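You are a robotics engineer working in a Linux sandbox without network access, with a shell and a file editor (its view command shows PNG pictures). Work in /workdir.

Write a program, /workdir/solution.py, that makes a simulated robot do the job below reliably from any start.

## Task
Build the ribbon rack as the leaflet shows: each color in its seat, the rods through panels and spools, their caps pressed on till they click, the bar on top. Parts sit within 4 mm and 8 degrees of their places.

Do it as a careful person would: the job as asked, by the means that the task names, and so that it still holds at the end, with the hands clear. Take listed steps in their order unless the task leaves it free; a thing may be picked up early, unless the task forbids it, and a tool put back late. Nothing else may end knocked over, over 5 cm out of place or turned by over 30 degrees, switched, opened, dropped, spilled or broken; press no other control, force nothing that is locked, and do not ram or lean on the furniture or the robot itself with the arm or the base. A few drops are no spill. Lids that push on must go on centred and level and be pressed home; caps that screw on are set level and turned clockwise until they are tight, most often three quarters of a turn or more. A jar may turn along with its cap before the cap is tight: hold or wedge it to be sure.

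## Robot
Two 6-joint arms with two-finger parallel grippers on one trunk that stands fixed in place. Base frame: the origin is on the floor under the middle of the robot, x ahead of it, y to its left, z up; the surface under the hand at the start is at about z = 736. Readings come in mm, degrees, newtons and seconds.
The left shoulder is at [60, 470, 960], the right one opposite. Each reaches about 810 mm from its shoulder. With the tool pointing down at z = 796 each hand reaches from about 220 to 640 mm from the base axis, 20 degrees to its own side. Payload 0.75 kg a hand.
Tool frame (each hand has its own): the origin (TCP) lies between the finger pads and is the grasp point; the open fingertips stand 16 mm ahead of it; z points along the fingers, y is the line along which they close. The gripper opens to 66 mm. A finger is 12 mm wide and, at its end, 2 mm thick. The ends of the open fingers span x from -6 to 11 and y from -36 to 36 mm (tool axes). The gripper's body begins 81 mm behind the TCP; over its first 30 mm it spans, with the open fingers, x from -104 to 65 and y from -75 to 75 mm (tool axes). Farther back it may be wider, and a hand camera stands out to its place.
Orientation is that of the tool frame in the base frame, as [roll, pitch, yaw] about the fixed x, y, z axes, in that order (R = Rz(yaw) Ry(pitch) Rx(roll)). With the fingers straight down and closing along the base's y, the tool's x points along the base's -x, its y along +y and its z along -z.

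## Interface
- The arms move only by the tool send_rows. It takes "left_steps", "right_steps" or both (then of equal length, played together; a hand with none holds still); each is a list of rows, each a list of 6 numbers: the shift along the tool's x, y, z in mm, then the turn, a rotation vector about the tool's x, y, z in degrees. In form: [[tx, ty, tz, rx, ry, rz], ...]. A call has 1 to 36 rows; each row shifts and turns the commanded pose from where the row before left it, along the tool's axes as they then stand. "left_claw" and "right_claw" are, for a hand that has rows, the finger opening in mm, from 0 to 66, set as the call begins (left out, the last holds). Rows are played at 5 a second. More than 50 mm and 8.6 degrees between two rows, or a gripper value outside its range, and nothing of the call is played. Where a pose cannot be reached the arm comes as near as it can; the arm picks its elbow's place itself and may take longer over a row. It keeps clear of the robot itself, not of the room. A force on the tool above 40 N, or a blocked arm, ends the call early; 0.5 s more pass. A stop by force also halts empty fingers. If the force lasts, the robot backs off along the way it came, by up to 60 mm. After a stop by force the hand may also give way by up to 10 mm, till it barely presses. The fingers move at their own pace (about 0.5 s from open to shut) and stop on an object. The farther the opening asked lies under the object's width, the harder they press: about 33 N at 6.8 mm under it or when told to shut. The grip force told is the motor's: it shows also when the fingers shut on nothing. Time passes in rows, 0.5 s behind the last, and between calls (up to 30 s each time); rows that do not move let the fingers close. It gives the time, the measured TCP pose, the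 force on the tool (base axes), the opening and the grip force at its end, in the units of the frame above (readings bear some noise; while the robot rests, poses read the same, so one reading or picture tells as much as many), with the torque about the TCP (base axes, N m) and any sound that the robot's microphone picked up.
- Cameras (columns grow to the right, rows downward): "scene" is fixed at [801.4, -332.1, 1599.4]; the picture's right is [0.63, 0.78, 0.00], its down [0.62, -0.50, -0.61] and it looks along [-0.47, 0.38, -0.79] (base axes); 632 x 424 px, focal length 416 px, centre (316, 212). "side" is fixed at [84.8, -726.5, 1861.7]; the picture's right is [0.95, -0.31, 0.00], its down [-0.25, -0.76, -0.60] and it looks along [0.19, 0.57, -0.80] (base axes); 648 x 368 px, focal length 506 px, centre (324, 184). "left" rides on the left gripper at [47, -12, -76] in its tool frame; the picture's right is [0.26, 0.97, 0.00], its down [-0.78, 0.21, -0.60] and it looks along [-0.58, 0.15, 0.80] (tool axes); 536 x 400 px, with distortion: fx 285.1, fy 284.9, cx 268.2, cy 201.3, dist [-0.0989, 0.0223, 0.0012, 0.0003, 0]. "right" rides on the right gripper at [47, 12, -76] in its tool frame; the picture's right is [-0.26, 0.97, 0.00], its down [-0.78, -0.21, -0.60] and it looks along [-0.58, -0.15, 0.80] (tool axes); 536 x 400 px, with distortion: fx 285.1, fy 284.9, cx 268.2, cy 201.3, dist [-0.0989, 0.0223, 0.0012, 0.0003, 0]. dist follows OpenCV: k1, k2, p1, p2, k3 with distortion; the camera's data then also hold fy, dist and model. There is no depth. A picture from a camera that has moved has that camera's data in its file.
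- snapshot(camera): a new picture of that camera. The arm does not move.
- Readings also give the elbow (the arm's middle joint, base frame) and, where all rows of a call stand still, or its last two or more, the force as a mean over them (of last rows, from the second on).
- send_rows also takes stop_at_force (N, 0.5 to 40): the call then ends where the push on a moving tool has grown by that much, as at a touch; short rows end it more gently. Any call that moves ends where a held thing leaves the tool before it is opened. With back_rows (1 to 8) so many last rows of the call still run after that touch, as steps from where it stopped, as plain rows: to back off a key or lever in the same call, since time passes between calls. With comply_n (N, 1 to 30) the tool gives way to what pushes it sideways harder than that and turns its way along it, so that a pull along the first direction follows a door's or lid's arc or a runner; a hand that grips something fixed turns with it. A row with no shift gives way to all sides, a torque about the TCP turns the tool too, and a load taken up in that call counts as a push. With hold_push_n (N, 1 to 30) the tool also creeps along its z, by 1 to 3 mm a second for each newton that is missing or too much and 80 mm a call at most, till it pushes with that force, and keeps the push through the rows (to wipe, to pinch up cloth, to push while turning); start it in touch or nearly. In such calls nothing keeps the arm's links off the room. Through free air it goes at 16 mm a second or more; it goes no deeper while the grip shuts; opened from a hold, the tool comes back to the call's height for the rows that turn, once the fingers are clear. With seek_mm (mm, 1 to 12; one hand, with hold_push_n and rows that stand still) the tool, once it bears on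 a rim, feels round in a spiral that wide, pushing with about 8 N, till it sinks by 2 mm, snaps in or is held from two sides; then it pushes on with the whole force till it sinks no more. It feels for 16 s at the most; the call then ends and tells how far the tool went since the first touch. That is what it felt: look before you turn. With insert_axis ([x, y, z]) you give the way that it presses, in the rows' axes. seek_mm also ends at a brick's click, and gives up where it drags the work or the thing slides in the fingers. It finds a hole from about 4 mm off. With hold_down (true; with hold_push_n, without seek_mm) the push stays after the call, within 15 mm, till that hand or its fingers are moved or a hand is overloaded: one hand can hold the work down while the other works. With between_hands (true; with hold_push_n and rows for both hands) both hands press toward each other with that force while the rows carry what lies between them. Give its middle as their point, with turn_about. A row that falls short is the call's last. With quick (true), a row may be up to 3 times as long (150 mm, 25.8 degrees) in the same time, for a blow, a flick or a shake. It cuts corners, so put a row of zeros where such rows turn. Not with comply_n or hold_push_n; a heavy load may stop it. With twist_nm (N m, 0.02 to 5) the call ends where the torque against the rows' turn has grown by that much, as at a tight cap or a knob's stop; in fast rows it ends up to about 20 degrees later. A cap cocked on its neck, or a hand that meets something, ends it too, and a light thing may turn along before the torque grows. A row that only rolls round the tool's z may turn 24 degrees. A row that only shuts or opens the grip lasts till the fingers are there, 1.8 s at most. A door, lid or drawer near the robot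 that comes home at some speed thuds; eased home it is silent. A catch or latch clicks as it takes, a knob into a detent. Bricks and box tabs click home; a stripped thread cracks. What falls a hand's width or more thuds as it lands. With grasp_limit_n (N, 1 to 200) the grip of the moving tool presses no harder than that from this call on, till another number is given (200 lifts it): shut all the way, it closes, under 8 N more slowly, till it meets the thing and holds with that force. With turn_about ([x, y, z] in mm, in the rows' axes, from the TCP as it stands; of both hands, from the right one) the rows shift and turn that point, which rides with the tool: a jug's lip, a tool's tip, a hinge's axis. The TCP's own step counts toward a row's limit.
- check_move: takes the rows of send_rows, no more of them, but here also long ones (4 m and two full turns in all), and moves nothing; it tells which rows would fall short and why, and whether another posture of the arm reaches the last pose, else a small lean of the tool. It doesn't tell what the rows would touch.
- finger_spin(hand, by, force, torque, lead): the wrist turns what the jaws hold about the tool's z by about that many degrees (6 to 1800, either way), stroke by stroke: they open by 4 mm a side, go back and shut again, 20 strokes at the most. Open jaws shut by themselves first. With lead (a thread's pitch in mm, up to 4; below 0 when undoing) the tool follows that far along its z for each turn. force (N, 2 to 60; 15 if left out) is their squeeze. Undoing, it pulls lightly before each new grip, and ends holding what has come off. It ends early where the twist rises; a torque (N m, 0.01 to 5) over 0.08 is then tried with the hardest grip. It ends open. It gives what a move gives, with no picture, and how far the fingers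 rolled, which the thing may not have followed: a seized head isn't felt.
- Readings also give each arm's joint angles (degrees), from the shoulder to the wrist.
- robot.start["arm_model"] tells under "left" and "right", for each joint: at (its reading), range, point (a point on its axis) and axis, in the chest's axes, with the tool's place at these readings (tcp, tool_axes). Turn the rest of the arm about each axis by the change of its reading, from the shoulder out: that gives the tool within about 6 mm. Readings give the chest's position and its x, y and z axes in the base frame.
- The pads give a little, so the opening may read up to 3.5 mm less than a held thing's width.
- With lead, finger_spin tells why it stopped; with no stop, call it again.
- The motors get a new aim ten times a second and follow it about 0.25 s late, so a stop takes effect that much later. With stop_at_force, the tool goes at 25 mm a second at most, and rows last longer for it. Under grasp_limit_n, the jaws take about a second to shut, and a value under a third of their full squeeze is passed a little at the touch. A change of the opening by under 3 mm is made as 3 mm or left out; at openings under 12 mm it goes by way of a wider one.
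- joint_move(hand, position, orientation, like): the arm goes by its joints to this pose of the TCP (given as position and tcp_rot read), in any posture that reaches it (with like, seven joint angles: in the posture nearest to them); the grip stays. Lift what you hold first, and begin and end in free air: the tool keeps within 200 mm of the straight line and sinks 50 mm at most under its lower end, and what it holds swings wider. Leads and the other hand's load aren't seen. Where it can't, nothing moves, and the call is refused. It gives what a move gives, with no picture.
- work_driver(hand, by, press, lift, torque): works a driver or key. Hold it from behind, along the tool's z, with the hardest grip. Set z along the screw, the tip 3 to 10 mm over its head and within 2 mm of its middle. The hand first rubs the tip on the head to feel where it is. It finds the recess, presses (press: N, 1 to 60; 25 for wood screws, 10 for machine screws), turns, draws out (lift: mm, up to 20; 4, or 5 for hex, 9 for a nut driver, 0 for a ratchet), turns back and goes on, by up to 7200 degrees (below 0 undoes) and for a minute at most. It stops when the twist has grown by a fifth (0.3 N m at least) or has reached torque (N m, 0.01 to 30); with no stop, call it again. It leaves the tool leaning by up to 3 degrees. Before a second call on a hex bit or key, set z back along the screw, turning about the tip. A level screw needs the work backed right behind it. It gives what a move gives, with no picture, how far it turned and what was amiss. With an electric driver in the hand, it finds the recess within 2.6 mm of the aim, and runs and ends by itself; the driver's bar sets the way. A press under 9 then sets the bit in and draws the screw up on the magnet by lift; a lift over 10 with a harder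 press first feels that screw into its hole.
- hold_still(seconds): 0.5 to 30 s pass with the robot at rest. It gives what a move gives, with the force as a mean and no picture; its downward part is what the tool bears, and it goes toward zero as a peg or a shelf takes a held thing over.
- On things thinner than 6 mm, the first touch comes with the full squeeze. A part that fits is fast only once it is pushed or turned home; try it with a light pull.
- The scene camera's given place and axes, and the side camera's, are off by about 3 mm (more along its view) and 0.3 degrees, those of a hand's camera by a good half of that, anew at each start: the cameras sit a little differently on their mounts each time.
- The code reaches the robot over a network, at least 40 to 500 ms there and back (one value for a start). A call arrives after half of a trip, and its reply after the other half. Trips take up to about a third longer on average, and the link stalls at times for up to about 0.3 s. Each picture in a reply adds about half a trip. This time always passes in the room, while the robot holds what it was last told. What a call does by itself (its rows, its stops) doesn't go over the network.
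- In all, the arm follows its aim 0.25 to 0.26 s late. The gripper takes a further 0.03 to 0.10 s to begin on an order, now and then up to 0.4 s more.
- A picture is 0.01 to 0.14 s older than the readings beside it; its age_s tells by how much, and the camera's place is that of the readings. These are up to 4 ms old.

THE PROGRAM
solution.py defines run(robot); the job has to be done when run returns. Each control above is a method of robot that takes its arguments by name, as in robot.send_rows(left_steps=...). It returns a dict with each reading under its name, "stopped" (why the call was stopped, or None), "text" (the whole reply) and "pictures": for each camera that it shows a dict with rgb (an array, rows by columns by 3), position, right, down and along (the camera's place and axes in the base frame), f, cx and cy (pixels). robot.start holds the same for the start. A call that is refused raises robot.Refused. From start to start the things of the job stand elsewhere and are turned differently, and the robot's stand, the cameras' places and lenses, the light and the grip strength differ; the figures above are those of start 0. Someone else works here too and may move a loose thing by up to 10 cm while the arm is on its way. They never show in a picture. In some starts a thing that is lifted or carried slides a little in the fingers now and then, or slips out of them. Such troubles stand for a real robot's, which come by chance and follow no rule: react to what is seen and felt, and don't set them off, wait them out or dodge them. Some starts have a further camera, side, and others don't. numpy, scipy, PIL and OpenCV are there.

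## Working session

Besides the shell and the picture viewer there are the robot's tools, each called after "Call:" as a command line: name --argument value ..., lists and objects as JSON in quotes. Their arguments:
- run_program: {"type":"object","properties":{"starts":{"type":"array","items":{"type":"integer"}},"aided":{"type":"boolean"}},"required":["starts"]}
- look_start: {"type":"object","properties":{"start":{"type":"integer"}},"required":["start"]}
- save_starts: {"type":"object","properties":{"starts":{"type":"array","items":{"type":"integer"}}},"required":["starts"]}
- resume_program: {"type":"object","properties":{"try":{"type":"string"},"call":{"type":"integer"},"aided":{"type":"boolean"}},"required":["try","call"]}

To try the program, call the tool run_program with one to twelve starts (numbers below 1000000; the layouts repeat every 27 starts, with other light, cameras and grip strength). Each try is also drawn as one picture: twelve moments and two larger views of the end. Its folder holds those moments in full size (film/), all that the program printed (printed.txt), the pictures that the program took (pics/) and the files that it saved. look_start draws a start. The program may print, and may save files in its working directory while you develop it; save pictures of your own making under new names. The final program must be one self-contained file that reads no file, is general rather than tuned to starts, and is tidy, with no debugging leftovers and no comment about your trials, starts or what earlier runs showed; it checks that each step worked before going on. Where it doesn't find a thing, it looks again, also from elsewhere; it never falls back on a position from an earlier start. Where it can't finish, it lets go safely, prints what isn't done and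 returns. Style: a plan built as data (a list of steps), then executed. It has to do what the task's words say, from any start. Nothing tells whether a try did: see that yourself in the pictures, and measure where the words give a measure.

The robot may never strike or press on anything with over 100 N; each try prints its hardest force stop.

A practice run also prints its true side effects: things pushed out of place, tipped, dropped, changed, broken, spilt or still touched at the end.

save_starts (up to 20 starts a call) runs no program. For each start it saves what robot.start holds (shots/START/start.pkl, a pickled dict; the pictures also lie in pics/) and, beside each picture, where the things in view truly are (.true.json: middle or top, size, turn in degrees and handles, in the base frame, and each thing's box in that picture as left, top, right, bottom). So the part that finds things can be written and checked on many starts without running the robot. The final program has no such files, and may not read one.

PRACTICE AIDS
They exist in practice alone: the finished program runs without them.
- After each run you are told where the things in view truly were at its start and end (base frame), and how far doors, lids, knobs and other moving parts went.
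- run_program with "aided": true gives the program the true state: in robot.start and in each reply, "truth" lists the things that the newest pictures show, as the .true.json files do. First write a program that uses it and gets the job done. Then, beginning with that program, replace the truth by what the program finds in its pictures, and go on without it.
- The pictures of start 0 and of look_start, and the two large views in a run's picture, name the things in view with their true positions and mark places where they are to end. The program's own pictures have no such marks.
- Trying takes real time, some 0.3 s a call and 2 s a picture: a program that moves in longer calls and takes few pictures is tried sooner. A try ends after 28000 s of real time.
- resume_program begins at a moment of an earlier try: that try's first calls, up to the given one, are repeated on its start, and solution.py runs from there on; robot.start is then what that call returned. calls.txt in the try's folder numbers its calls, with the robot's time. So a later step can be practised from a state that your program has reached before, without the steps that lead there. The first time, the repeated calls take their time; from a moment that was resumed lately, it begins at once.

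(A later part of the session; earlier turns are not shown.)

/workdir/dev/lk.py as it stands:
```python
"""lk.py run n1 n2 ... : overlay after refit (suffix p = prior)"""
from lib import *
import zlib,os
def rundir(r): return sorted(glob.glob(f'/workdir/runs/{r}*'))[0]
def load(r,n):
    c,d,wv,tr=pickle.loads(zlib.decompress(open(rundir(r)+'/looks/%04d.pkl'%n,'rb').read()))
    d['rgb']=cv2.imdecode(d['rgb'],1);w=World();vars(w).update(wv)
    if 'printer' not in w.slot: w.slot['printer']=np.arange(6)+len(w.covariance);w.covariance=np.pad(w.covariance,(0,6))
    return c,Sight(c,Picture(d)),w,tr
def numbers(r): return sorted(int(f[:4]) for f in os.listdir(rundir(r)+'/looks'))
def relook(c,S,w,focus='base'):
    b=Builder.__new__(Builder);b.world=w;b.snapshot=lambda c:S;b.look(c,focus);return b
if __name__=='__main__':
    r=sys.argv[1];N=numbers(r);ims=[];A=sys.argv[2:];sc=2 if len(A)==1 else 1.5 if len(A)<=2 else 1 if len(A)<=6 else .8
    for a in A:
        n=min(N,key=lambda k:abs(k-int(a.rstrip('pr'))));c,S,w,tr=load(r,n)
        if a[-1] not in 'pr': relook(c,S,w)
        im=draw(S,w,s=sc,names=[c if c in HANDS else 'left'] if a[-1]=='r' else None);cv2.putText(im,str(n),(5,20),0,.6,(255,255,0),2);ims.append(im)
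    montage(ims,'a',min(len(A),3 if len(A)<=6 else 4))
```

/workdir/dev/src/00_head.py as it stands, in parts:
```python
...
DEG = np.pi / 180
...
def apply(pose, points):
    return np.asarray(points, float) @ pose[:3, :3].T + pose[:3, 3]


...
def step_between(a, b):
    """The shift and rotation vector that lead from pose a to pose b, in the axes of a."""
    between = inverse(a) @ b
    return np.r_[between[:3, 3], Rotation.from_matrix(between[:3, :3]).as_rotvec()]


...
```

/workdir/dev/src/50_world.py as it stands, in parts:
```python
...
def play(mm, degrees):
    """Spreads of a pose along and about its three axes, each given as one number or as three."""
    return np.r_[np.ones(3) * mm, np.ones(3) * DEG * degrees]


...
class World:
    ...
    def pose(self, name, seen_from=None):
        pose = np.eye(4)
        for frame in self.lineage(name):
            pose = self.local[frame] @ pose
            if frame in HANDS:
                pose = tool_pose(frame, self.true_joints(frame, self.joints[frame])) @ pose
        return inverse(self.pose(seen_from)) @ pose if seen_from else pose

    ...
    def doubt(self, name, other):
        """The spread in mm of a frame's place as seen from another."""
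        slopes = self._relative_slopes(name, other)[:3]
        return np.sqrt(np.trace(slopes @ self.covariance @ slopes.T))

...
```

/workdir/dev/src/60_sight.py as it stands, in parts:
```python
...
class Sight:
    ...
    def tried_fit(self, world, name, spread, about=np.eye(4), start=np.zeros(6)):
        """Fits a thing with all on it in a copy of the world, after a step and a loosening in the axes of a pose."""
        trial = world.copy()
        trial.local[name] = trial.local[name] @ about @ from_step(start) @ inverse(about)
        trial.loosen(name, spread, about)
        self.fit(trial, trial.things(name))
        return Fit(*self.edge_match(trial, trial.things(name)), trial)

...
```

View /workdir/v/a.png

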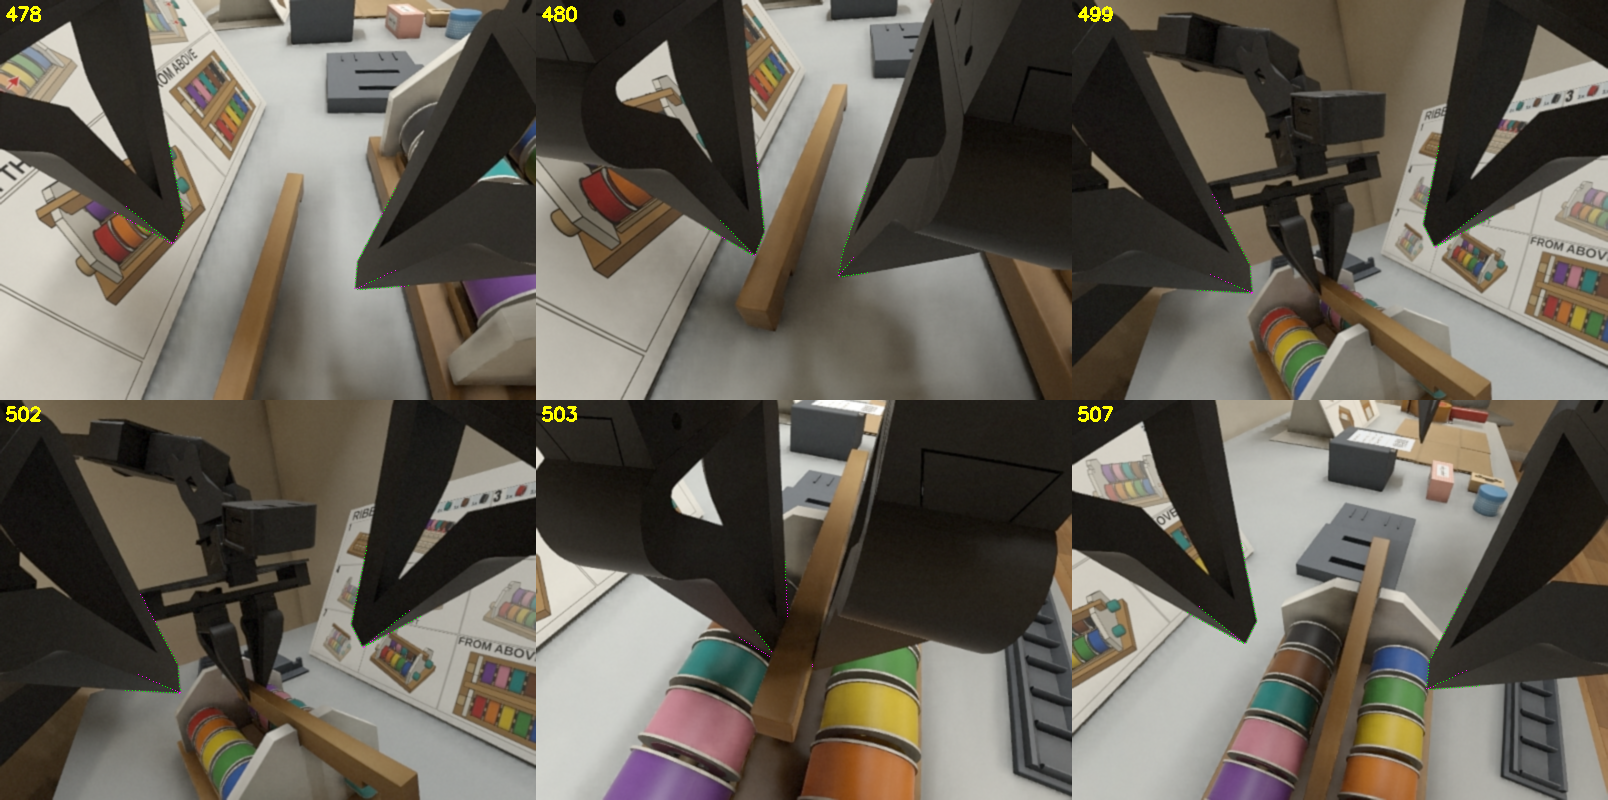

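View /workdir/runs/028_start33/film.png

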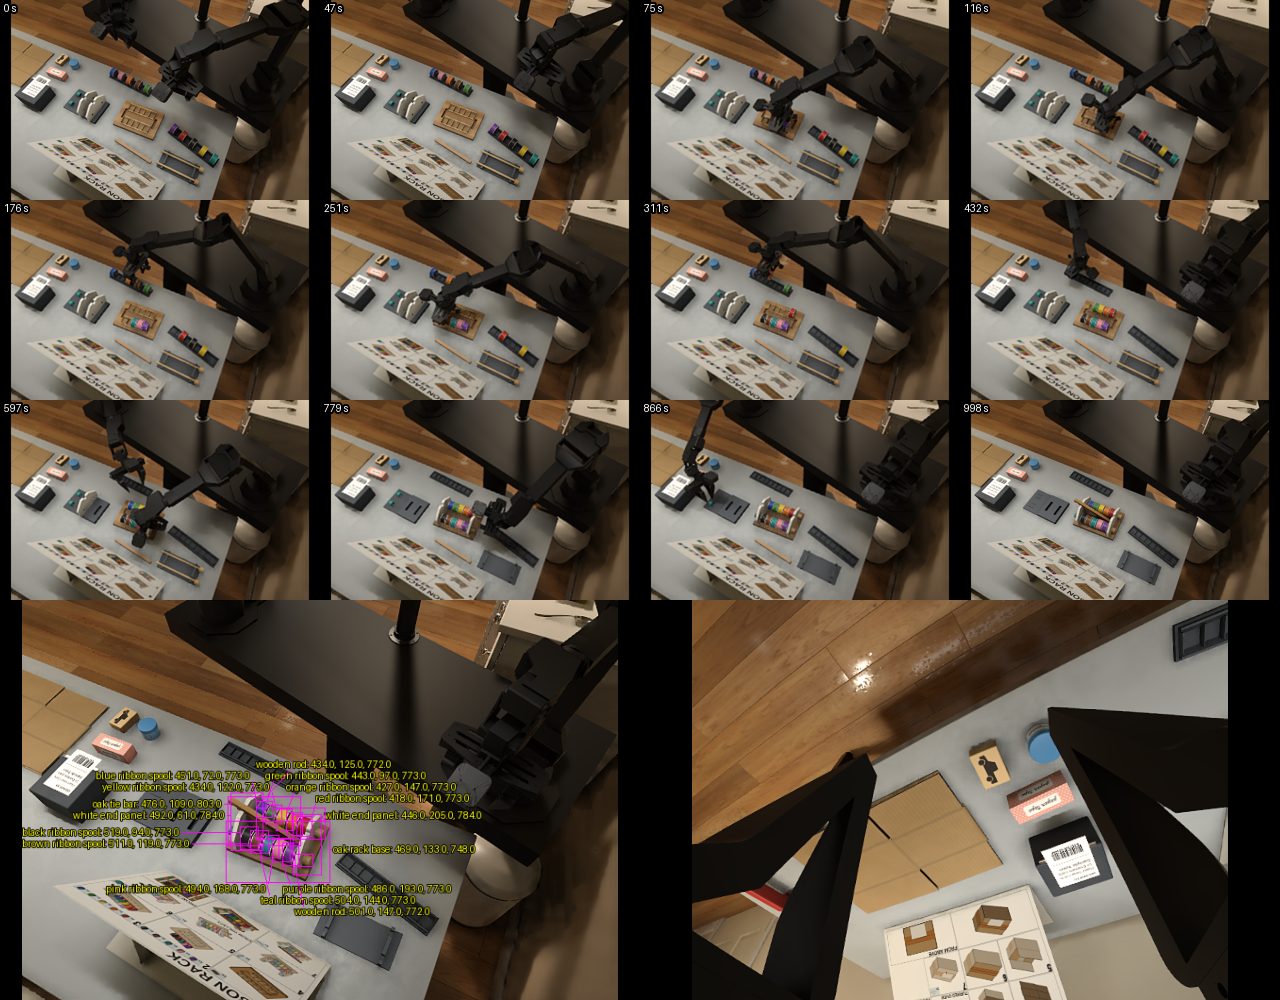

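```bash
cd /workdir; cat dev/src/60_sight.py
```

```text
# ---------------------------------------------------------------------------------------------------
# Seeing

WORK_AREA = np.array([[170, -750], [760, 1000]])
TONES = np.array([[1, 1, 1], [1, 0, -1], [-1, 2, -1]]) / [[3], [2], [4]]  # brightness and two kinds of hue
Fit = collections.namedtuple("Fit", "match in_view world")


def in_work_area(points):
    return np.all((points[..., :2] > WORK_AREA[0]) & (points[..., :2] < WORK_AREA[1]), -1)


def grid(low, high, step):
    return np.stack(np.meshgrid(np.arange(low[0], high[0], step), np.arange(low[1], high[1], step)), -1)


TABLE_SPOTS = np.insert(grid(*WORK_AREA, 10).reshape(-1, 2), 2, 0, axis=1)


def spots_under(name, pose):
    """Which of TABLE_SPOTS lie under a thing in that pose on the table, or next to it."""
    corners, spots = SHAPES[name].corners[:, :2], apply(inverse(pose), TABLE_SPOTS)[:, :2]
    return np.all((spots > corners.min(0) - 10) & (spots < corners.max(0) + 10), 1)


def fair_shares(stuffs):
    """Weights for samples that give small patches of a colour a say."""
    weights = np.bincount(stuffs)[stuffs] ** -0.5
    return weights / weights.sum()


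def surface_samples(pieces, random):
    """Points, normals and stuffs on (shape, pose) pieces that stand on the table, and on the table round them."""
    corners = np.vstack([apply(pose, shape.corners) for shape, pose in pieces])
    middle, size = (corners.min(0) + corners.max(0)) / 2, np.linalg.norm(np.ptp(corners, axis=0)) / 2 + 20
    rays = unit(np.insert(grid((-size, -size), (size, size), 2.5), 2, 3000, axis=-1))
    flat, found = rays.reshape(-1, 3), []
    for slant, side in ((45, 45), (45, 135), (45, 225), (45, 315), (0, 0)):
        eye = shift(*middle) @ turn(Z, side * DEG) @ turn(X, np.pi - slant * DEG) @ shift(z=-3000)
        depth, owner, stuff, normal = cast([(shape, inverse(eye) @ pose) for shape, pose in pieces], flat)
        depth[owner < 0] = eye[2, 3] / flat[owner < 0, 2]
        samples = np.c_[apply(eye, flat * depth[:, None]), normal @ eye[:3, :3].T + np.outer(owner < 0, Z), stuff]
        found.append(samples[(owner >= 0) & np.isin(stuff, PAINTED)])
    away = cv2.distanceTransform((owner < 0).reshape(rays.shape[:2]).astype(np.uint8), cv2.DIST_L2, 3).ravel()
    found, around = np.vstack(found), samples[(away > 2) & (away < 6)]
    chosen = np.vstack([random.choice(found, 130, p=fair_shares(found[:, 6].astype(int))), random.choice(around, 50)])
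    return chosen[:, :3], chosen[:, 3:6], chosen[:, 6].astype(int)


class Sight:
    """Compares one picture with a world, and corrects the world by it."""

    def __init__(self, camera, picture):
        self.frame, self.picture = f"{camera} camera", picture
        self.random = np.random.default_rng(0)
        self.likeness = None

    def _scene(self, world):
        names = [*HANDS, *world.things()]
        to_camera = inverse(world.pose(self.frame))
        return names, [(world.shape(name), to_camera @ world.pose(name)) for name in names]

    def _outline(self, world, wanted):
        """The outline of the wanted things, which of them each point belongs to, and the points' weights."""
        names, scene = self._scene(world)
        numbers = [names.index(name) for name in wanted]
        outline = Outline(self.picture, scene, numbers, spacing=3)
        member = np.argmax(outline.owner[:, None] == numbers, 1)
        weight = np.where(outline.bold, 0.15, 0.05)
        return outline, member, weight / np.maximum(1, np.bincount(member, weight, len(wanted)) / 25)[member]

    def _window(self, world, names, margin=0):
        """The corners of the part of the picture that those things lie in."""
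        pixels = np.vstack([self.picture.project(apply(world.pose(name, self.frame), world.shape(name).corners))
                            for name in names])
        return np.clip([pixels.min(0) - margin, pixels.max(0) + margin], 0, self.picture.size - 1)

    def fit(self, world, wanted):
        """Lays the wanted things' outlines on the picture's edges."""
        wanted = [name for name in wanted if np.ptp(self._window(world, [name]), axis=0).min() > 2]
        if not wanted:
            return
        own = world.slopes(self.frame)
        to_camera = adjoint(inverse(world.pose(self.frame)))
        motions = np.array([to_camera @ (world.slopes(name) - own) for name in wanted])
        modes = world.modes(np.vstack(motions * np.repeat([1, 100], 3)[:, None]))
        motions, step, information = motions @ modes, np.zeros(modes.shape[1]), None
        for attempt in range(4):
            outline, member, weight = self._outline(world, wanted)
            if len(member) < 12:
                break
            slopes = np.einsum("ni,nij->nj", outline.slopes(), motions[member])
            spread = np.percentile(np.linalg.norm(slopes, axis=1), 80) if attempt == 0 else 1.5
            offsets, worth = outline.search(int(np.clip(3 * spread, 5, 60)))
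            offsets += (slopes @ step)[:, None]
            if spread > 2:
                better, information, _ = best_step(slopes, offsets, worth, weight, self.random)
            else:
                better, information, _ = settle(slopes, offsets, worth, weight, step, spread + 0.5)
            world.correct(modes @ (better - step))
            moved, step = np.abs(slopes @ (better - step)).max(), better
            if moved < 1.5:
                break
        if information is not None:
            world.learn(modes, information)

    def edge_match(self, world, wanted):
        """How much of the things' outer outline the picture bears out (0 to 1), and how much is in view."""
        outline, _, weight = self._outline(world, wanted)
        if not outline.outer.any():
            return 0.0, 0.0
        offsets, worth = outline.search(4)
        matched = np.sum(worth * np.exp(-0.5 * (offsets / 1.1) ** 2), 1) / np.where(outline.bold, 0.7, 0.4)
        return np.average(np.minimum(matched, 1), weights=weight * outline.outer), outline.share_in_view

    def tried_fit(self, world, name, spread, about=np.eye(4), start=np.zeros(6)):
        """Fits a thing with all on it in a copy of the world, after a step and a loosening in the axes of a pose."""
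        trial = world.copy()
        trial.local[name] = trial.local[name] @ about @ from_step(start) @ inverse(about)
        trial.loosen(name, spread, about)
        self.fit(trial, trial.things(name))
        return Fit(*self.edge_match(trial, trial.things(name)), trial)

    def _on_level(self, world, pixels, height):
        """Where rays through the pixels meet the level of that height, in the table's frame."""
        eye = world.pose(self.frame, "table")
        rays = self.picture.rays(pixels) @ eye[:3, :3].T
        return eye[:3, 3] + rays * (eye[2, 3] - height) / np.maximum(-rays[..., 2:], 1e-3)

    def _light(self, world):
        """The colour that the table would have at each pixel, shadows included."""
        pixels = grid((4, 4), self.picture.size, 8)
        owner = cast(self._scene(world)[1], self.picture.rays(pixels.reshape(-1, 2)))[1].reshape(pixels.shape[:2])
        beside = cv2.dilate((owner >= len(HANDS)).astype(np.uint8), np.ones((7, 7))) > 0
        region = (beside if beside.sum() > 300 else in_work_area(self._on_level(world, pixels, 0))) & (owner < 0)
        seen = self.picture.colours(pixels) + 1
        sample = seen[region | ~region.any()]
        usual = np.median(sample[sample[:, 2] >= 0.65 * np.percentile(sample[:, 2], 90)], 0)
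        shade = np.log(seen / usual)
        grey = np.all(np.abs(shade @ TONES.T + (0.25, 0, 0)) < (0.5, 0.1, 0.05), 2) & (owner < 0)
        sums = cv2.GaussianBlur(np.insert(shade, 3, 1, axis=2) * grey[..., None], (0, 0), 4)
        return usual * np.exp(cv2.resize(sums[..., :3] / (sums[..., 3:] + 0.05), self.picture.size.tolist()))

    def _likeness(self, world):
        """For each stuff, a map from 0 to 1 of how much each pixel looks like it."""
        if self.likeness is None:
            relative = self.picture.rgb / self._light(world)
            tones = (np.log(relative * TABLE_LEVEL + DARK_LEVEL) @ TONES.T).astype(np.float32)
            costs = []
            for stuff, tone in zip(STUFFS, LOG_COLOURS @ TONES.T):
                hue = np.linalg.norm(tone[1:])
                spread = np.array([0.25 if stuff == "table" else 0.4, 0.04 + 0.22 * hue, 0.025 + 0.08 * hue])
                costs.append((tones - tone.astype(np.float32)) ** 2 @ (0.5 / spread ** 2) + np.log(spread.prod()))
            self.likeness = np.exp(np.minimum(np.min(costs, 0), -1.0) - costs).astype(np.float32)
            pale = [STUFFS.index(stuff) for stuff in ("table", "paper", "white")]
            self.likeness[pale[:2]] = np.maximum(self.likeness[pale[:2]], 0.9 * self.likeness[pale].max(0))
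        return self.likeness

    def colour_match(self, world, wanted):
        """How well the things' colours are where they should be, and how bare the table is round them (0 to 1)."""
        names, scene = self._scene(world)
        low, high = self._window(world, wanted, margin=10).astype(int)
        stride = 1 + int(np.sqrt(np.prod(high - low)) / 70)
        pixels = grid(low, high + 1, stride)
        _, owner, stuff, _ = cast(scene, self.picture.rays(pixels.reshape(-1, 2)))
        likeness = self._likeness(world)[stuff, pixels[..., 1].ravel(), pixels[..., 0].ravel()]
        own = np.isin(owner, [names.index(name) for name in wanted])
        away = cv2.distanceTransform((~own).reshape(pixels.shape[:2]).astype(np.uint8), cv2.DIST_L2, 3).ravel()
        own &= np.isin(stuff, PAINTED)
        around = (owner < 0) & (away > 2.5 / stride) & (away < 6 / stride + 1)
        return (likeness[own] @ fair_shares(stuff[own]) if own.any() else 0.0,
                likeness[around].mean() if around.any() else 1.0)

    def bareness(self, world):
        """For each of TABLE_SPOTS: above 0 if it looks like the bare table, below 0 if not, 0 if it is out of sight."""
        pixels = self.picture.project(apply(world.pose("table", self.frame), TABLE_SPOTS))
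        nearest = np.clip(pixels + 0.5, 0, self.picture.size - 1).astype(int)
        in_sight = self.picture.shows(pixels) & (cast(self._scene(world)[1], self.picture.rays(nearest))[1] < 0)
        return in_sight * (cv2.blur(self._likeness(world)[TABLE], (3, 3))[nearest[:, 1], nearest[:, 0]] - 0.6)

    def likely_places(self, world, pieces):
        """Up to three poses on the table at which pieces that are not yet in the world may stand."""
        points, normals, stuffs = surface_samples(pieces, self.random)
        inside = stuffs != TABLE
        pixels = grid((0, 0), self.picture.size, 3)
        taken = cast(self._scene(world)[1], self.picture.rays(pixels.reshape(-1, 2)))[1].reshape(pixels.shape[:2]) >= 0
        likeness, eye = self._likeness(world), world.pose(self.frame, "table")

        def scores(places):
            turns = Rotation.from_rotvec(places[:, 2:] * Z).as_matrix().transpose(0, 2, 1)
            at = points @ turns + (places * (1, 1, 0))[:, None]
            facing = np.maximum(np.sum(normals @ turns * unit(eye[:3, 3] - at[:, :1]), -1), 1e-3)
            seen = self.picture.project(apply(inverse(eye), at))
            column, row = np.clip(seen + 0.5, 0, self.picture.size - 1).astype(int).transpose(2, 0, 1)
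            good = np.where(self.picture.shows(seen) & ~taken[row // 3, column // 3],
                            likeness[stuffs, row, column], np.where(inside, 0.2, 0.7))
            return (np.average(good[:, inside], 1, facing[:, inside]) * (0.1 + 0.9 * good[:, ~inside].mean(1) ** 2)
                    * in_work_area(places))

        def turned_round(places):
            across = points[:, 0].min() + points[:, 0].max()
            return places + np.c_[across * np.cos(places[:, 2]), across * np.sin(places[:, 2]), [np.pi] * len(places)]

        seeds = []
        for sample in np.flatnonzero(inside)[:24]:
            spots = self._on_level(world, pixels, points[sample, 2])
            worth = likeness[stuffs[sample], ::3, ::3] ** 2 * (in_work_area(spots) & ~taken) + 1e-9
            spots = self.random.choice(spots.reshape(-1, 3), 300, p=worth.ravel() / worth.sum())
            turns = Rotation.from_rotvec(self.random.uniform(-np.pi, np.pi, (300, 1)) * Z)
            seeds.append(np.c_[(spots - turns.apply(points[sample]))[:, :2], turns.as_rotvec()[:, 2]])
        places, lever = np.vstack(seeds), np.array([1, 1, np.abs(points[:, :2]).max()])
        values = scores(places)
        for count, scatter in ((400, 14), (300, 10), (200, 8), (100, 6), (100, 4), (60, 3)):
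            places = places[np.argsort(-values)[:count]]
            places[count // 2:] = turned_round(places[:count // 2])
            tries = places + np.insert(self.random.normal(0, scatter, (9, count, 3)), 0, 0, axis=0) / lever
            tried = scores(tries.reshape(-1, 3)).reshape(10, count)
            places, values = tries[tried.argmax(0), np.arange(count)], tried.max(0)
        best = []
        while len(best) < 3 and values.max() > 0.15:
            place = places[values.argmax()]
            best.append(shift(*place[:2]) @ turn(Z, place[2]))
            values[(np.linalg.norm((places - place)[:, :2], axis=1) < 35) & (np.cos(places[:, 2] - place[2]) > 0.8)] = 0
        return best

    def guesses(self, world, name, restings, homes):
        """Copies of the world that have the thing somewhere on the table, or in one of its (holder, pose) homes."""
        for resting in restings:
            pieces = [(SHAPES[name], resting)] + [(SHAPES[part], resting @ world.local[part])
                                                  for part in SHAPES if world.parent.get(part) == name]
            for place in self.likely_places(world, pieces):
                guess = world.copy()
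                guess.put(name, "table", place @ resting, play(0, 0))
                guess.loosen(name, play((80, 80, 0), (0, 0, 20)), inverse(resting))
                guess.tie(name, self.frame, guess.pose(name, self.frame), play(12, 8))
                yield guess
        for (holder, pose), spread in itertools.product(homes, (SEATED, play(4, 6))):
            if world.lineage(holder):
                guess = world.copy()
                guess.put(name, holder, pose, free_play(name, spread))
                yield guess

    def judge(self, guess, name):
        """Fits a thing in a guessed world, and tells how well the picture bears it out (0 to 1)."""
        self.fit(guess, guess.things(name))
        edges, in_view = self.edge_match(guess, guess.things(name))
        colours, bare = self.colour_match(guess, guess.things(name))
        return edges * colours * (bare ** 2 * in_view if guess.parent[name] == "table" else min(1, 3 * in_view))
```

```bash
cd /workdir; n=$(grep -n "STEP 17" runs/028_start35/log.txt | cut -d: -f1); sed -n "$n,\$p" runs/028_start35/log.txt | grep -v "  mv \|align" | cut -c1-150 | head -70
```

```text
[527] STEP 17 set_in ['bar'] real 2146 t 1134.50
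[527] choice 7.18 right table [352. -16.   0.] lean 8.00
[530]    pursue bar [0.94 0.94] 0.83 [-0.69  0.71 -1.09  0.19  0.08  0.04]
[530]    pursue bar [0.95 0.95] 0.83 [-0.31  0.26 -0.35  0.02  0.05  0.03]
[532]    pursue bar [0.94 0.94] 0.79 [-0.7   0.02  0.12  0.06  0.03  0.15]
[536] grasp bar 10.90 30.50
[538]    pursue bar [0.87 0.87 0.  ] 0.42 [-0.42 -0.45 -0.89 -4.2   1.84 -0.28]
[538] in hand [-0.43 -0.45 -0.87 -4.19  1.83 -0.28]
[539] watch [  0  35 160] 0.30
[541]    pursue bar [0.74 0.74 2.  ] 0.82 [-1.13  0.18  0.86  0.56 -0.29 -0.09]
[542]    pursue bar [0.65 0.65 2.  ] 0.40 [-0.49  0.12  0.76 -0.38  0.9   0.06]
[544]    pursue bar [0.78 0.78 0.  ] 0.79 [-0.46 -0.21 -0.31 -0.09 -0.09  0.24]
[545]    pursue bar [0.79 0.79 0.  ] 0.40 [-0.09 -0.03  0.14 -0.05  0.09 -0.09]
[551]    pursue bar [0.71 0.71 2.  ] 0.78 [ 0.06  0.35  0.23  0.37  0.16 -0.03]
[552]    pursue bar [0.74 0.74 2.  ] 0.39 [-0.02  0.1   0.33 -0.11  0.52  0.2 ]
[552]  stage -1 [0.39 0.53 5.59] [-0.04 -0.55 -0.02]
[552] CAUGHT bar 5.59 [0.39 0.53 5.59] [0.2  0.26 0.  ]
[555]    pursue bar [0.78 0.78 0.  ] 0.78 [-0.14 -0.12 -0.16 -0.04  0.18  0.39]
[556]    pursue bar [0.79 0.79 0.  ] 0.39 [-0.04  0.2   0.41 -0.2   0.59 -0.11]
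[556]  stage -1 [ 1.25 -0.15  5.72] [ 0.37 -0.64  0.39]
[556] CAUGHT bar 5.72 [ 1.25 -0.15  5.72] [0.78 0.14 0.  ]
[559]    pursue bar [0.74 0.74 2.  ] 0.77 [-0.04  0.04 -0.09  0.58  0.25  0.23]
[560]    pursue bar [0.71 0.71 2.  ] 0.38 [-0.03  0.21  0.25 -0.49  0.32  0.1 ]
[560]  stage -1 [1.74 0.82 6.27] [ 0.24 -0.38  0.13]
[560] CAUGHT bar 6.27 [1.74 0.82 6.27] [1.37 0.52 0.  ]
[563]    pursue bar [0.74 0.74 2.  ] 0.78 [-0.13 -0.14 -0.22  0.11  0.24  0.09]
[564]    pursue bar [0.68 0.68 2.  ] 0.39 [-0.04  0.17  0.24 -0.28  0.6   0.08]
[564]  stage -1 [1.19 1.4  6.51] [ 0.97 -0.22 -0.04]
[564] CAUGHT bar 6.51 [1.19 1.4  6.51] [1.69 1.12 0.  ]
[567]    pursue bar [0.67 0.67 2.  ] 0.78 [ 0.07  0.05 -0.17  0.48  0.34  0.06]
[568]    pursue bar [0.69 0.69 2.  ] 0.38 [-0.05  0.06  0.13 -0.45  0.34  0.01]
[568]  stage -1 [1.69 0.17 6.67] [ 0.67 -0.27  0.11]
[568] CAUGHT bar 6.67 [1.69 0.17 6.67] [2.1  0.98 0.  ]
[571]    pursue bar [0.69 0.69 2.  ] 0.77 [0.1  0.03 0.04 0.16 0.2  0.08]
[572]    pursue bar [0.67 0.67 2.  ] 0.38 [-0.02  0.08  0.08 -0.35  0.4   0.12]
[572]  stage -1 [1.13 1.14 7.07] [ 0.56  0.04 -0.04]
[572] CAUGHT bar 7.07 [1.13 1.14 7.07] [2.25 1.35 0.  ]
[575]    pursue bar [0.67 0.67 2.  ] 0.78 [ 0.11 -0.02  0.05  0.16  0.2   0.08]
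[576]    pursue bar [0.64 0.64 2.  ] 0.38 [-0.03  0.07  0.02 -0.31  0.24  0.07]
[576]  stage -1 [1.87 1.04 7.35] [ 0.87  0.39 -0.11]
[576] CAUGHT bar 7.35 [1.87 1.04 7.35] [2.55 1.61 0.  ]
[579]    pursue bar [0.67 0.67 2.  ] 0.77 [ 0.17  0.15  0.15  0.01  0.12 -0.03]
[580]    pursue bar [0.64 0.64 2.  ] 0.38 [-0.02 -0.02  0.05 -0.08  0.22  0.04]
[580]  stage -1 [1.69 1.06 7.6 ] [0.6  0.34 0.1 ]
[580] CAUGHT bar 7.60 [1.69 1.06 7.6 ] [2.79 1.82 0.  ]
[582] TROUBLE the bar does not go in
[585] choice inf right base [ 0.   0.  79.6] lean 15.80
[585] TROUBLE the bar is out of reach
[588] choice inf right base [ 0.   0.  79.6] lean 15.80
[588] TROUBLE the bar is out of reach
[591] choice inf right base [ 0.   0.  79.6] lean 15.80
[591] TROUBLE the bar is out of reach
[594] choice inf right base [ 0.   0.  79.6] lean 15.80
[594] TROUBLE the bar is out of reach
[597] choice inf right base [ 0.   0.  79.6] lean 15.80
[597] TROUBLE the bar is out of reach
[600] choice inf right base [ 0.   0.  79.6] lean 15.80
[600] TROUBLE the bar is out of reach
[603] choice inf right base [ 0.   0.  79.6] lean 15.80
[603] TROUBLE the bar is out of reach
[606] Traceback (most recent call last):
  File "solution.py", line 1964, in run
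    try: b.carry_out(action, *details)
         ~~~~~~~~~~~^^^^^^^^^^^^^^^^^^
  File "solution.py", line 1862, in carry_out
    raise Trouble(f"the {name} is not in its place after {ATTEMPTS} attempts")
<run_path>.Trouble: the bar is not in its place after 8 attempts

[608] END real 2341
```

```bash
cd /workdir/dev; export OMP_NUM_THREADS=1 OPENBLAS_NUM_THREADS=1; python lk.py 028_start35 530p 541p 542p 551p 552p 580p; sed -n '/^\[543\]/,/^\[555\]/p' ../runs/028_start35/log.txt | grep " mv" | cut -c1-200; cat src/50_world.py
```

```text
[543]   mv r [353.6 -37.2 781.4] dq [ 0.23  3.48  0.56  0.06 -4.27 -0.37] short [ 0.04 -0.19 -0.05  0.07  0.05 -0.27] F [0.5, 0.7, 1.4] w 10.90
[546]   mv r [352.8 -35.2 777.6] dq [ 0.09  0.43 -0.24  0.07 -0.29 -0.17] short [-0.09 -0.04  0.07  0.07 -0.19 -0.17] F [0.6, -0.1, 2.3] w 10.90
[547]   mv r [353.8 -36.5 777.6] dq [-0.09 -0.04  0.07  0.07 -0.19 -0.18] short [ 0.14  0.29 -0.64 -0.25  0.59  0.22] F [1.2, 0.6, 2.2] w 10.90
[548]   mv r [352.3 -35.2 777.1] dq [ 0.14  0.29 -0.64 -0.24  0.6   0.22] short [-0.08 -0.02 -0.12 -0.15  0.01  0.12] F [1.0, 0.3, 2.4] w 10.90
[549]   mv r [353.8 -35.4 778.4] dq [-0.08 -0.02 -0.12 -0.15  0.02  0.12] short [ 0.09  0.04  0.05 -0.22 -0.16  0.22] F [1.2, 1.6, 2.2] w 10.90
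[550]   mv r [354.2 -35.2 759.8] dq [ 0.09  2.69  0.1   0.21 -2.79 -0.47] short [ 0.02  0.67 -0.12  0.12 -0.32 -0.17] F [-3.4, -4.8, 11.1] w 10.90
[553]   mv r [354.8 -35.6 768.4] dq [-0.13 -1.25  0.81  0.41  0.04 -0.39] short [ 0.09 -0.03  0.11  0.08 -0.06  0.11] F [5.0, 7.4, -3.6] w 10.90
[554]   mv r [355.1 -35.1 760.5] dq [ 0.1   1.56  0.26  0.4  -1.76 -0.36] short [ 0.14  0.69  0.16  0.01 -0.57  0.14] F [-2.7, -4.0, 11.0] w 10.90
# ---------------------------------------------------------------------------------------------------
# What is known about the room

def play(mm, degrees):
    """Spreads of a pose along and about its three axes, each given as one number or as three."""
    return np.r_[np.ones(3) * mm, np.ones(3) * DEG * degrees]


CAMERAS = ("left", "right", "scene", "side")
TABLE_HEIGHT = 740.0
ARM_ERROR = np.array([1.3, 1.3, 1.3, 3.5, 3, 3.5, 0.15, 0.2]) * DEG  # joints' zeros; sag per N m of two joints
SEATED = play(0.4, 0.6)
HAND_SLACK, HAND_RATTLE = play(1.2, 0.35), play(0.35, 0.12)


class World:
    """A tree of frames with one Kalman filter over all of them and over the errors of both arms."""

    def __init__(self):
        names = ["table", *HANDS, *(f"{camera} camera" for camera in CAMERAS), *SHAPES]
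        self.slot = {name: np.arange(6) + 6 * number for number, name in enumerate(names)}
        self.arm_slot = {hand: np.arange(8) + 6 * len(names) + 8 * number for number, hand in enumerate(HANDS)}
        self.covariance = np.diag(np.r_[np.zeros(6 * len(names)), ARM_ERROR, ARM_ERROR] ** 2)
        self.arm_error = {hand: np.zeros(8) for hand in HANDS}
        self.parent, self.local, self.joints, self.opening = {}, {}, {}, {}
        self.put("table", None, shift(z=TABLE_HEIGHT), play((0, 0, 10), 0))
        for hand in HANDS:
            self.put(hand, None, np.eye(4), HAND_SLACK)
        for holder, parts in PACKING.items():
            for part, pose in parts.items():
                self.put(part, holder, pose, SEATED)

    def copy(self):
        return copy.deepcopy(self)

    def become(self, other):
        vars(self).update(vars(other.copy()))

    def put(self, name, parent, local, spread):
        """Places a frame anew, forgetting what was known about it."""
        self.parent[name], self.local[name] = parent, local
        self.covariance[self.slot[name]] = self.covariance[:, self.slot[name]] = 0
        self.loosen(name, spread)

    def forget(self, name):
        self.parent.pop(name, None)

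    def swap(self, one, another):
        """Lets two parts of the same shape trade their names."""
        for table in (self.slot, self.parent, self.local):
            table[one], table[another] = table[another], table[one]

    def loosen(self, name, spread, about=np.eye(4)):
        """Allows for a motion of that spread, in the axes of a pose that is given in the frame."""
        root = adjoint(about) * spread
        self.covariance[np.ix_(self.slot[name], self.slot[name])] += root @ root.T

    def jostle(self, name, mm):
        """Allows for a thing on the table having been pushed by about so much."""
        if self.parent.get(name) == "table":
            level = inverse(self.local[name]) @ shift(*self.local[name][:3, 3])
            self.loosen(name, play((mm, mm, 0), (0, 0, 0.6 * mm)), level)

    def waver(self):
        """Allows for some of the fits so far having been wrong."""
        self.loosen("table", play((0, 0, 1), 0))
        for name in SHAPES:
            self.jostle(name, 4)
        for slot in self.arm_slot.values():
            self.covariance[slot, slot] += (ARM_ERROR / 4) ** 2

    def lineage(self, name):
        """The frame and those that carry it; empty if its place is not known."""
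        line = []
        while name in self.parent:
            line.append(name)
            name = self.parent[name]
        return line if name is None else []

    def things(self, within=None):
        """The things whose place is known, or those of them that a frame carries (itself included)."""
        return [name for name in SHAPES if (within or name) in self.lineage(name)]

    def shape(self, name):
        return finger_shape(round(self.opening[name], 1)) if name in HANDS else SHAPES[name]

    def _error_terms(self, hand, joints):
        return np.c_[np.eye(6), np.diag(gravity_torques(hand, joints))[:, 1:3]]

    def true_joints(self, hand, readings):
        return readings + self._error_terms(hand, readings) @ self.arm_error[hand]

    def readings_for(self, hand, pose):
        """The joint readings at which the tool truly has that pose."""
        true = joints_for(hand, pose @ inverse(self.local[hand]))
        readings = true.copy()
        for _ in range(2):
            readings += true - self.true_joints(hand, readings)
        return readings

    def pose(self, name, seen_from=None):
        pose = np.eye(4)
        for frame in self.lineage(name):
            pose = self.local[frame] @ pose
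            if frame in HANDS:
                pose = tool_pose(frame, self.true_joints(frame, self.joints[frame])) @ pose
        return inverse(self.pose(seen_from)) @ pose if seen_from else pose

    def slopes(self, name):
        """How the frame moves in the base frame with each of the filter's unknowns."""
        slopes = np.zeros((6, len(self.covariance)))
        for frame in self.lineage(name):
            slopes[:, self.slot[frame]] = adjoint(self.pose(frame))
            if frame in HANDS:
                twists = joint_twists(frame, self.true_joints(frame, self.joints[frame]))
                slopes[:, self.arm_slot[frame]] = twists @ self._error_terms(frame, self.joints[frame])
        return slopes

    def _relative_slopes(self, name, other):
        return adjoint(inverse(self.pose(name))) @ (self.slopes(name) - self.slopes(other))

    def doubt(self, name, other):
        """The spread in mm of a frame's place as seen from another."""
        slopes = self._relative_slopes(name, other)[:3]
        return np.sqrt(np.trace(slopes @ self.covariance @ slopes.T))

    def _redefine(self, name, rows):
        change = np.eye(len(self.covariance))
        change[self.slot[name]] = rows
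        self.covariance = change @ self.covariance @ change.T

    def hand_over(self, name, parent, symmetry=np.eye(4)):
        """From now on the thing moves with that parent. Its frame may be turned by one of its symmetries."""
        self._redefine(name, adjoint(inverse(symmetry)) @ self._relative_slopes(name, parent))
        self.local[name] = self.pose(name, parent) @ symmetry
        self.parent[name] = parent

    def read_arm(self, hand, joints, opening):
        """Takes new readings. The farther the arm went, the less of the hand's known slack still holds."""
        way = np.linalg.norm(joints - self.joints.get(hand, joints))
        self.joints[hand], self.opening[hand] = joints, opening
        if way > 0.25 * DEG:
            kept = np.exp(-way / (60 * DEG))
            self._redefine(hand, kept * np.eye(len(self.covariance))[self.slot[hand]])
            self.local[hand] = from_step(kept * step_between(np.eye(4), self.local[hand]))
            self.loosen(hand, np.sqrt((1 - kept ** 2) * HAND_SLACK ** 2 + HAND_RATTLE ** 2))

    def correct(self, step):
        for name in self.local:
            self.local[name] = self.local[name] @ from_step(step[self.slot[name]])
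        for hand in HANDS:
            self.arm_error[hand] = self.arm_error[hand] + step[self.arm_slot[hand]]

    def modes(self, slopes):
        """Independent changes of the unknowns, each of one spread, that span what those slopes can show."""
        values, vectors = np.linalg.eigh(slopes @ self.covariance @ slopes.T)
        shown = values > 1e-5
        return self.covariance @ slopes.T @ vectors[:, shown] / np.sqrt(values[shown])

    def learn(self, modes, information):
        eye = np.eye(len(information))
        self.covariance = self.covariance - modes @ (eye - np.linalg.inv(eye + information)) @ modes.T

    def tie(self, name, other, pose, spread):
        """Takes in that the frame has that pose in the other one, to within that spread."""
        slopes = self._relative_slopes(name, other) / spread[:, None]
        modes = self.modes(slopes)
        pull = slopes @ modes
        miss = step_between(self.pose(name, other), pose) / spread
        self.correct(modes @ np.linalg.solve(np.eye(modes.shape[1]) + pull.T @ pull, pull.T @ miss))
        self.learn(modes, pull.T @ pull)
```

View /workdir/v/a.png

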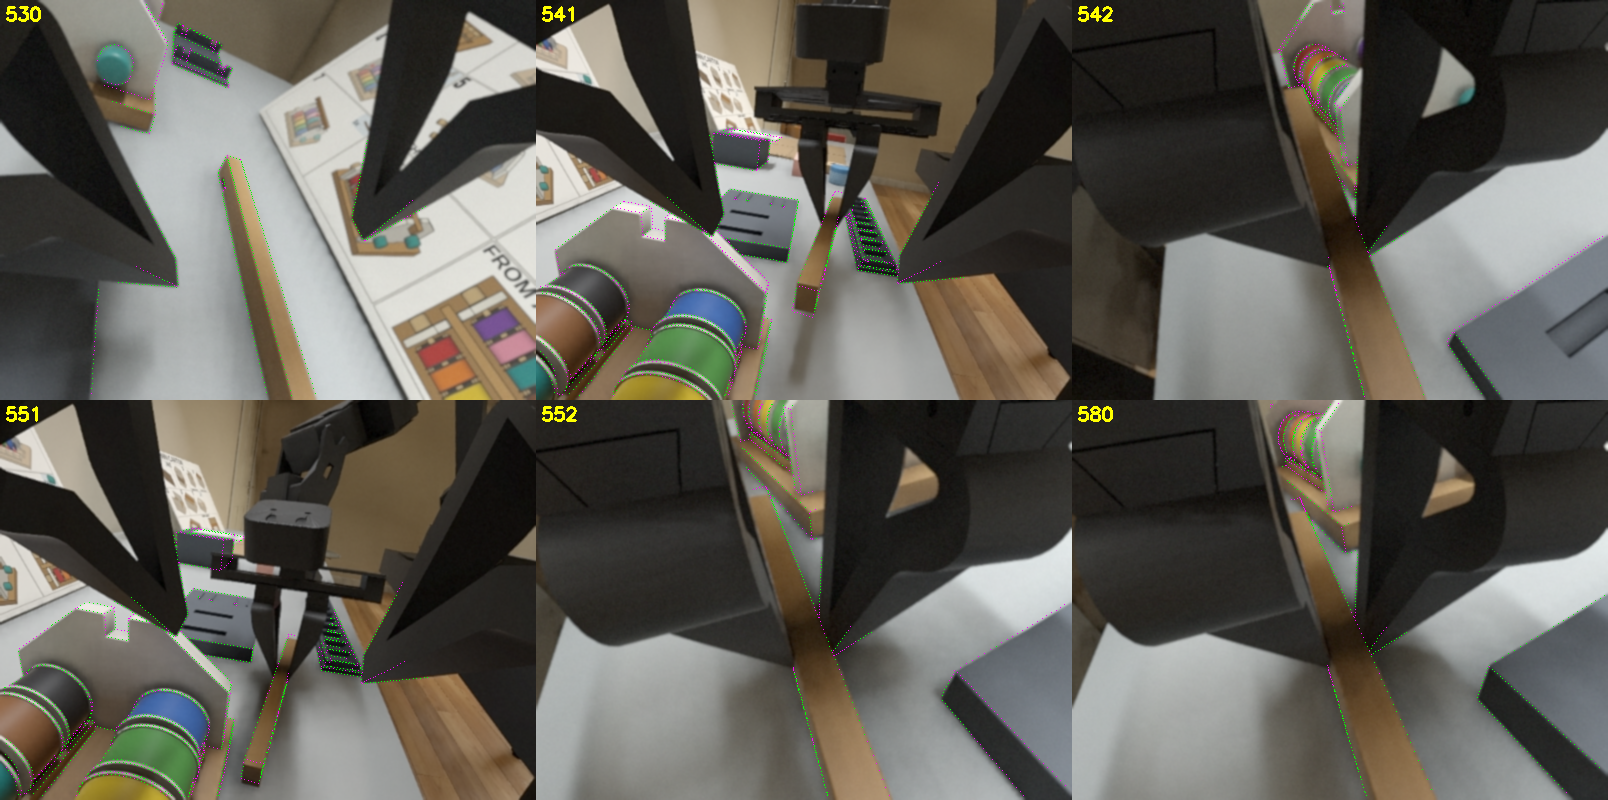

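```bash
cd /workdir/dev; export OMP_NUM_THREADS=1 OPENBLAS_NUM_THREADS=1; cat > q1.py <<'E'
from lk import *
for n in (530,538,541,542,551,552,580):
    c,S,w,tr=load('028_start35',n)
    print(n,c,'table',w.pose('table')[2,3].round(1),'bar',apply(w.pose('bar'),[0,0,8]).round(1),'base',w.pose('base')[:3,3].round(1),'stand',w.pose('stand')[:3,3].round(1),[ (t['name'],t.get('middle') or t.get('top')) for t in tr if 'bar' in t['name'] or 'base' in t['name']], (w.arm_error['right']/DEG).round(2), step_between(np.eye(4),w.local['right'])/play(1,1))
    for name in ('base','stand','second tray'):
        f=S.tried_fit(w,name,play(0,0)); print('     ',name,round(f.match,2),round(f.in_view,2),round(w.doubt(name,S.frame),1))
E
python q1.py; echo; grep -v "  mv \|align" ../runs/028_start21/log.txt | sed -n '/STEP 4/,$p' | cut -c1-150 | head -60
```

```text
530 right table 733.9 bar [591.6 -47.7 741.9] base [429.4 152.9 733.9] stand [454.  -77.6 733.9] [('oak rack base', None), ('oak tie bar', None)] [ 0.07  0.01 -0.45 -0.09  0.    1.5  -0.01  0.09] [-0.04 -0.02 -0.06  0.06  0.06  0.03]
      base 0.68 0.42 5.8
      stand 0.97 0.03 2.7
      second tray 0.0 0.0 3.6
538 right table 733.9 bar [592.2 -46.7 790.9] base [429.5 154.4 733.9] stand [454.2 -77.6 733.9] [('oak rack base', None), ('oak tie bar', None)] [ 0.06  0.06 -0.51 -0.09  0.02  1.48 -0.02  0.1 ] [ 0.81 -0.12 -1.09 -0.1   0.27  0.13]
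      base 0.0 0.0 3.5
      stand 0.06 0.0 2.5
      second tray 0.0 0.0 3.6
541 left table 733.9 bar [351.8 -16.1 801.2] base [429.5 154.4 733.9] stand [454.2 -77.6 733.9] [('oak rack base', None), ('oak tie bar', None)] [ 0.06  0.06 -0.51 -0.09  0.02  1.48 -0.02  0.1 ] [ 0.38 -0.06 -0.51 -0.04  0.13  0.06]
      base 0.74 0.36 3.2
      stand 0.95 0.77 3.5
      second tray 0.85 0.84 4.1
542 right table 733.9 bar [351.4 -17.7 802. ] base [429.2 153.8 733.9] stand [453.8 -77.5 733.9] [('oak rack base', None), ('oak tie bar', None)] [ 0.06  0.04 -0.5  -0.09  0.02  1.48 -0.02  0.1 ] [ 0.68  0.21 -0.95 -0.09  0.09  0.06]
      base 0.51 0.34 2.7
      stand 1.0 0.12 2.3
      second tray 0.0 0.0 2.6
551 left table 733.9 bar [352.7 -15.8 746.4] base [429.2 153.9 733.9] stand [453.9 -77.5 733.9] [('oak rack base', None), ('oak tie bar', None)] [ 0.06  0.05 -0.51 -0.08  0.02  1.47 -0.02  0.1 ] [-0.17  0.02 -0.04 -0.21 -0.07  0.03]
      base 0.64 0.36 0.3
      stand 0.91 0.56 0.6
      second tray 0.92 0.5 0.7
552 right table 733.9 bar [352.3 -15.8 746.6] base [429.2 153.7 733.9] stand [453.9 -77.4 733.9] [('oak rack base', None), ('oak tie bar', None)] [ 0.06  0.05 -0.51 -0.08  0.02  1.47 -0.02  0.1 ] [-0.27  0.31 -0.22 -0.29 -0.06  0.05]
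      base 0.61 0.28 2.4
      stand 0.98 0.12 1.8
      second tray 0.0 0.0 2.3
580 right table 733.9 bar [353.7 -15.  749.5] base [429.1 153.3 733.9] stand [453.8 -77.2 733.9] [('oak rack base', None), ('oak tie bar', None)] [ 0.06  0.05 -0.5  -0.09  0.02  1.48 -0.02  0.1 ] [-0.76  0.23 -0.07 -0.31  0.07  0.24]
      base 0.57 0.37 1.8
      stand 0.98 0.12 1.4
      second tray 0.0 0.0 1.8

[101] STEP 4 set_in ['brown spool'] real 377 t 194.90
[101] choice 2.62 left base [26.2 36.  41.4] lean 38.00
[103]    pursue second tray [0.75 0.75] 0.69 [ 1.25 -1.27  2.5  -0.1  -0.29 -0.17]
[103]    pursue brown spool [0.71 0.71] 1.00 [ 0.    0.04 -0.02 -0.   -0.07 -0.06]
[105]    pursue second tray [0.66 0.66] 0.70 [ 0.31 -0.57  0.62 -0.05 -0.02 -0.03]
[107] grasp brown spool 45.60 33.40
[109]    pursue brown spool [0.86 0.86 0.  ] 1.00 [-1.19  0.15 -0.8   0.    3.82  0.24]
[109]    pursue second tray [0.8 0.8] 0.63 [0.05 0.17 1.01 0.01 0.01 0.06]
[109] in hand [-1.16  0.14 -0.75 -0.    3.82  0.24]
[111]    pursue brown spool [0.82 0.82 0.  ] 1.00 [ 0.36 -0.02  0.3   0.01 -0.75 -0.29]
[111]    pursue base [0.77 0.77] 0.76 [ 0.29  0.18 -1.36  0.05  0.16  0.06]
[114] TROUBLE something holds the left hand up
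[117] choice 1.01 left base [26.2 36.  41.4] lean 34.93
[119]    pursue brown spool [0.31 0.89 5.  ] 1.00 [  0.94  -0.22   1.63  -1.57 -21.88   0.73]
[119]    pursue base [0.85 0.85] 0.64 [ 0.18 -0.22 -0.6  -0.09 -0.12  0.1 ]
[120] TROUBLE the brown spool has slid in the fingers
[123] choice inf left base [26.2 36.  41.4] lean 56.83
[123] TROUBLE the brown spool is out of reach
[126] choice inf left base [26.2 36.  41.4] lean 56.83
[126] TROUBLE the brown spool is out of reach
[129] choice inf left base [26.2 36.  41.4] lean 56.83
[129] TROUBLE the brown spool is out of reach
[132] choice inf left base [26.2 36.  41.4] lean 56.83
[132] TROUBLE the brown spool is out of reach
[135] choice inf left base [26.2 36.  41.4] lean 56.83
[135] TROUBLE the brown spool is out of reach
[138] choice inf left base [26.2 36.  41.4] lean 56.83
[138] TROUBLE the brown spool is out of reach
[141] Traceback (most recent call last):
  File "solution.py", line 1964, in run
    try: b.carry_out(action, *details)
         ~~~~~~~~~~~^^^^^^^^^^^^^^^^^^
  File "solution.py", line 1862, in carry_out
    raise Trouble(f"the {name} is not in its place after {ATTEMPTS} attempts")
<run_path>.Trouble: the brown spool is not in its place after 8 attempts

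[143] END real 534
```

```bash
cd /workdir/dev; grep "handy\|choice\|TROUBLE" ../runs/028_start30/log.txt | cut -c1-150 | head -30
```

```text
[0] STEP 0 make_handy ['base'] real 1 t 0.00
[20] choice 0.10 left base [-52.4  36.   41.4] lean 6.00
[44] choice 2.96 right first tray [104.8   0.   28.5] lean 10.00
[66] choice 0.10 left base [-26.2  36.   41.4] lean 6.00
[86] choice 0.29 left base [ 0.  36.  41.4] lean 6.00
[105] choice 1.03 left base [26.2 36.  41.4] lean 22.00
[125] choice 0.08 left base [52.4 36.  41.4] lean 6.00
[145] choice 0.09 left base [-52.4 -36.   41.4] lean 6.00
[164] choice 2.93 right first tray [104.8   0.   28.5] lean 10.00
[186] choice 0.08 left base [-26.2 -36.   41.4] lean 6.00
[207] choice 0.10 left base [  0.  -36.   41.4] lean 6.00
[226] choice 0.43 left base [ 26.2 -36.   41.4] lean 10.00
[245] choice 2.97 right first tray [104.8   0.   28.5] lean 10.00
[265] choice 0.07 left base [ 52.4 -36.   41.4] lean 6.00
[285] choice inf left base [-75.5   0.   18.6] lean 64.00
[285] TROUBLE the first panel is out of reach
[291] choice inf left base [-75.5   0.   18.6] lean 64.00
[291] TROUBLE the first panel is out of reach
[297] choice inf left base [-75.5   0.   18.6] lean 64.00
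[297] TROUBLE the first panel is out of reach
[303] choice inf left base [-75.5   0.   18.6] lean 64.00
[303] TROUBLE the first panel is out of reach
[309] choice inf left base [-75.5   0.   18.6] lean 64.00
[309] TROUBLE the first panel is out of reach
[315] choice inf left base [-75.5   0.   18.6] lean 64.00
[315] TROUBLE the first panel is out of reach
[321] choice inf left base [-75.5   0.   18.6] lean 64.00
[321] TROUBLE the first panel is out of reach
[327] choice inf left base [-75.5   0.   18.6] lean 64.00
[327] TROUBLE the first panel is out of reach
```

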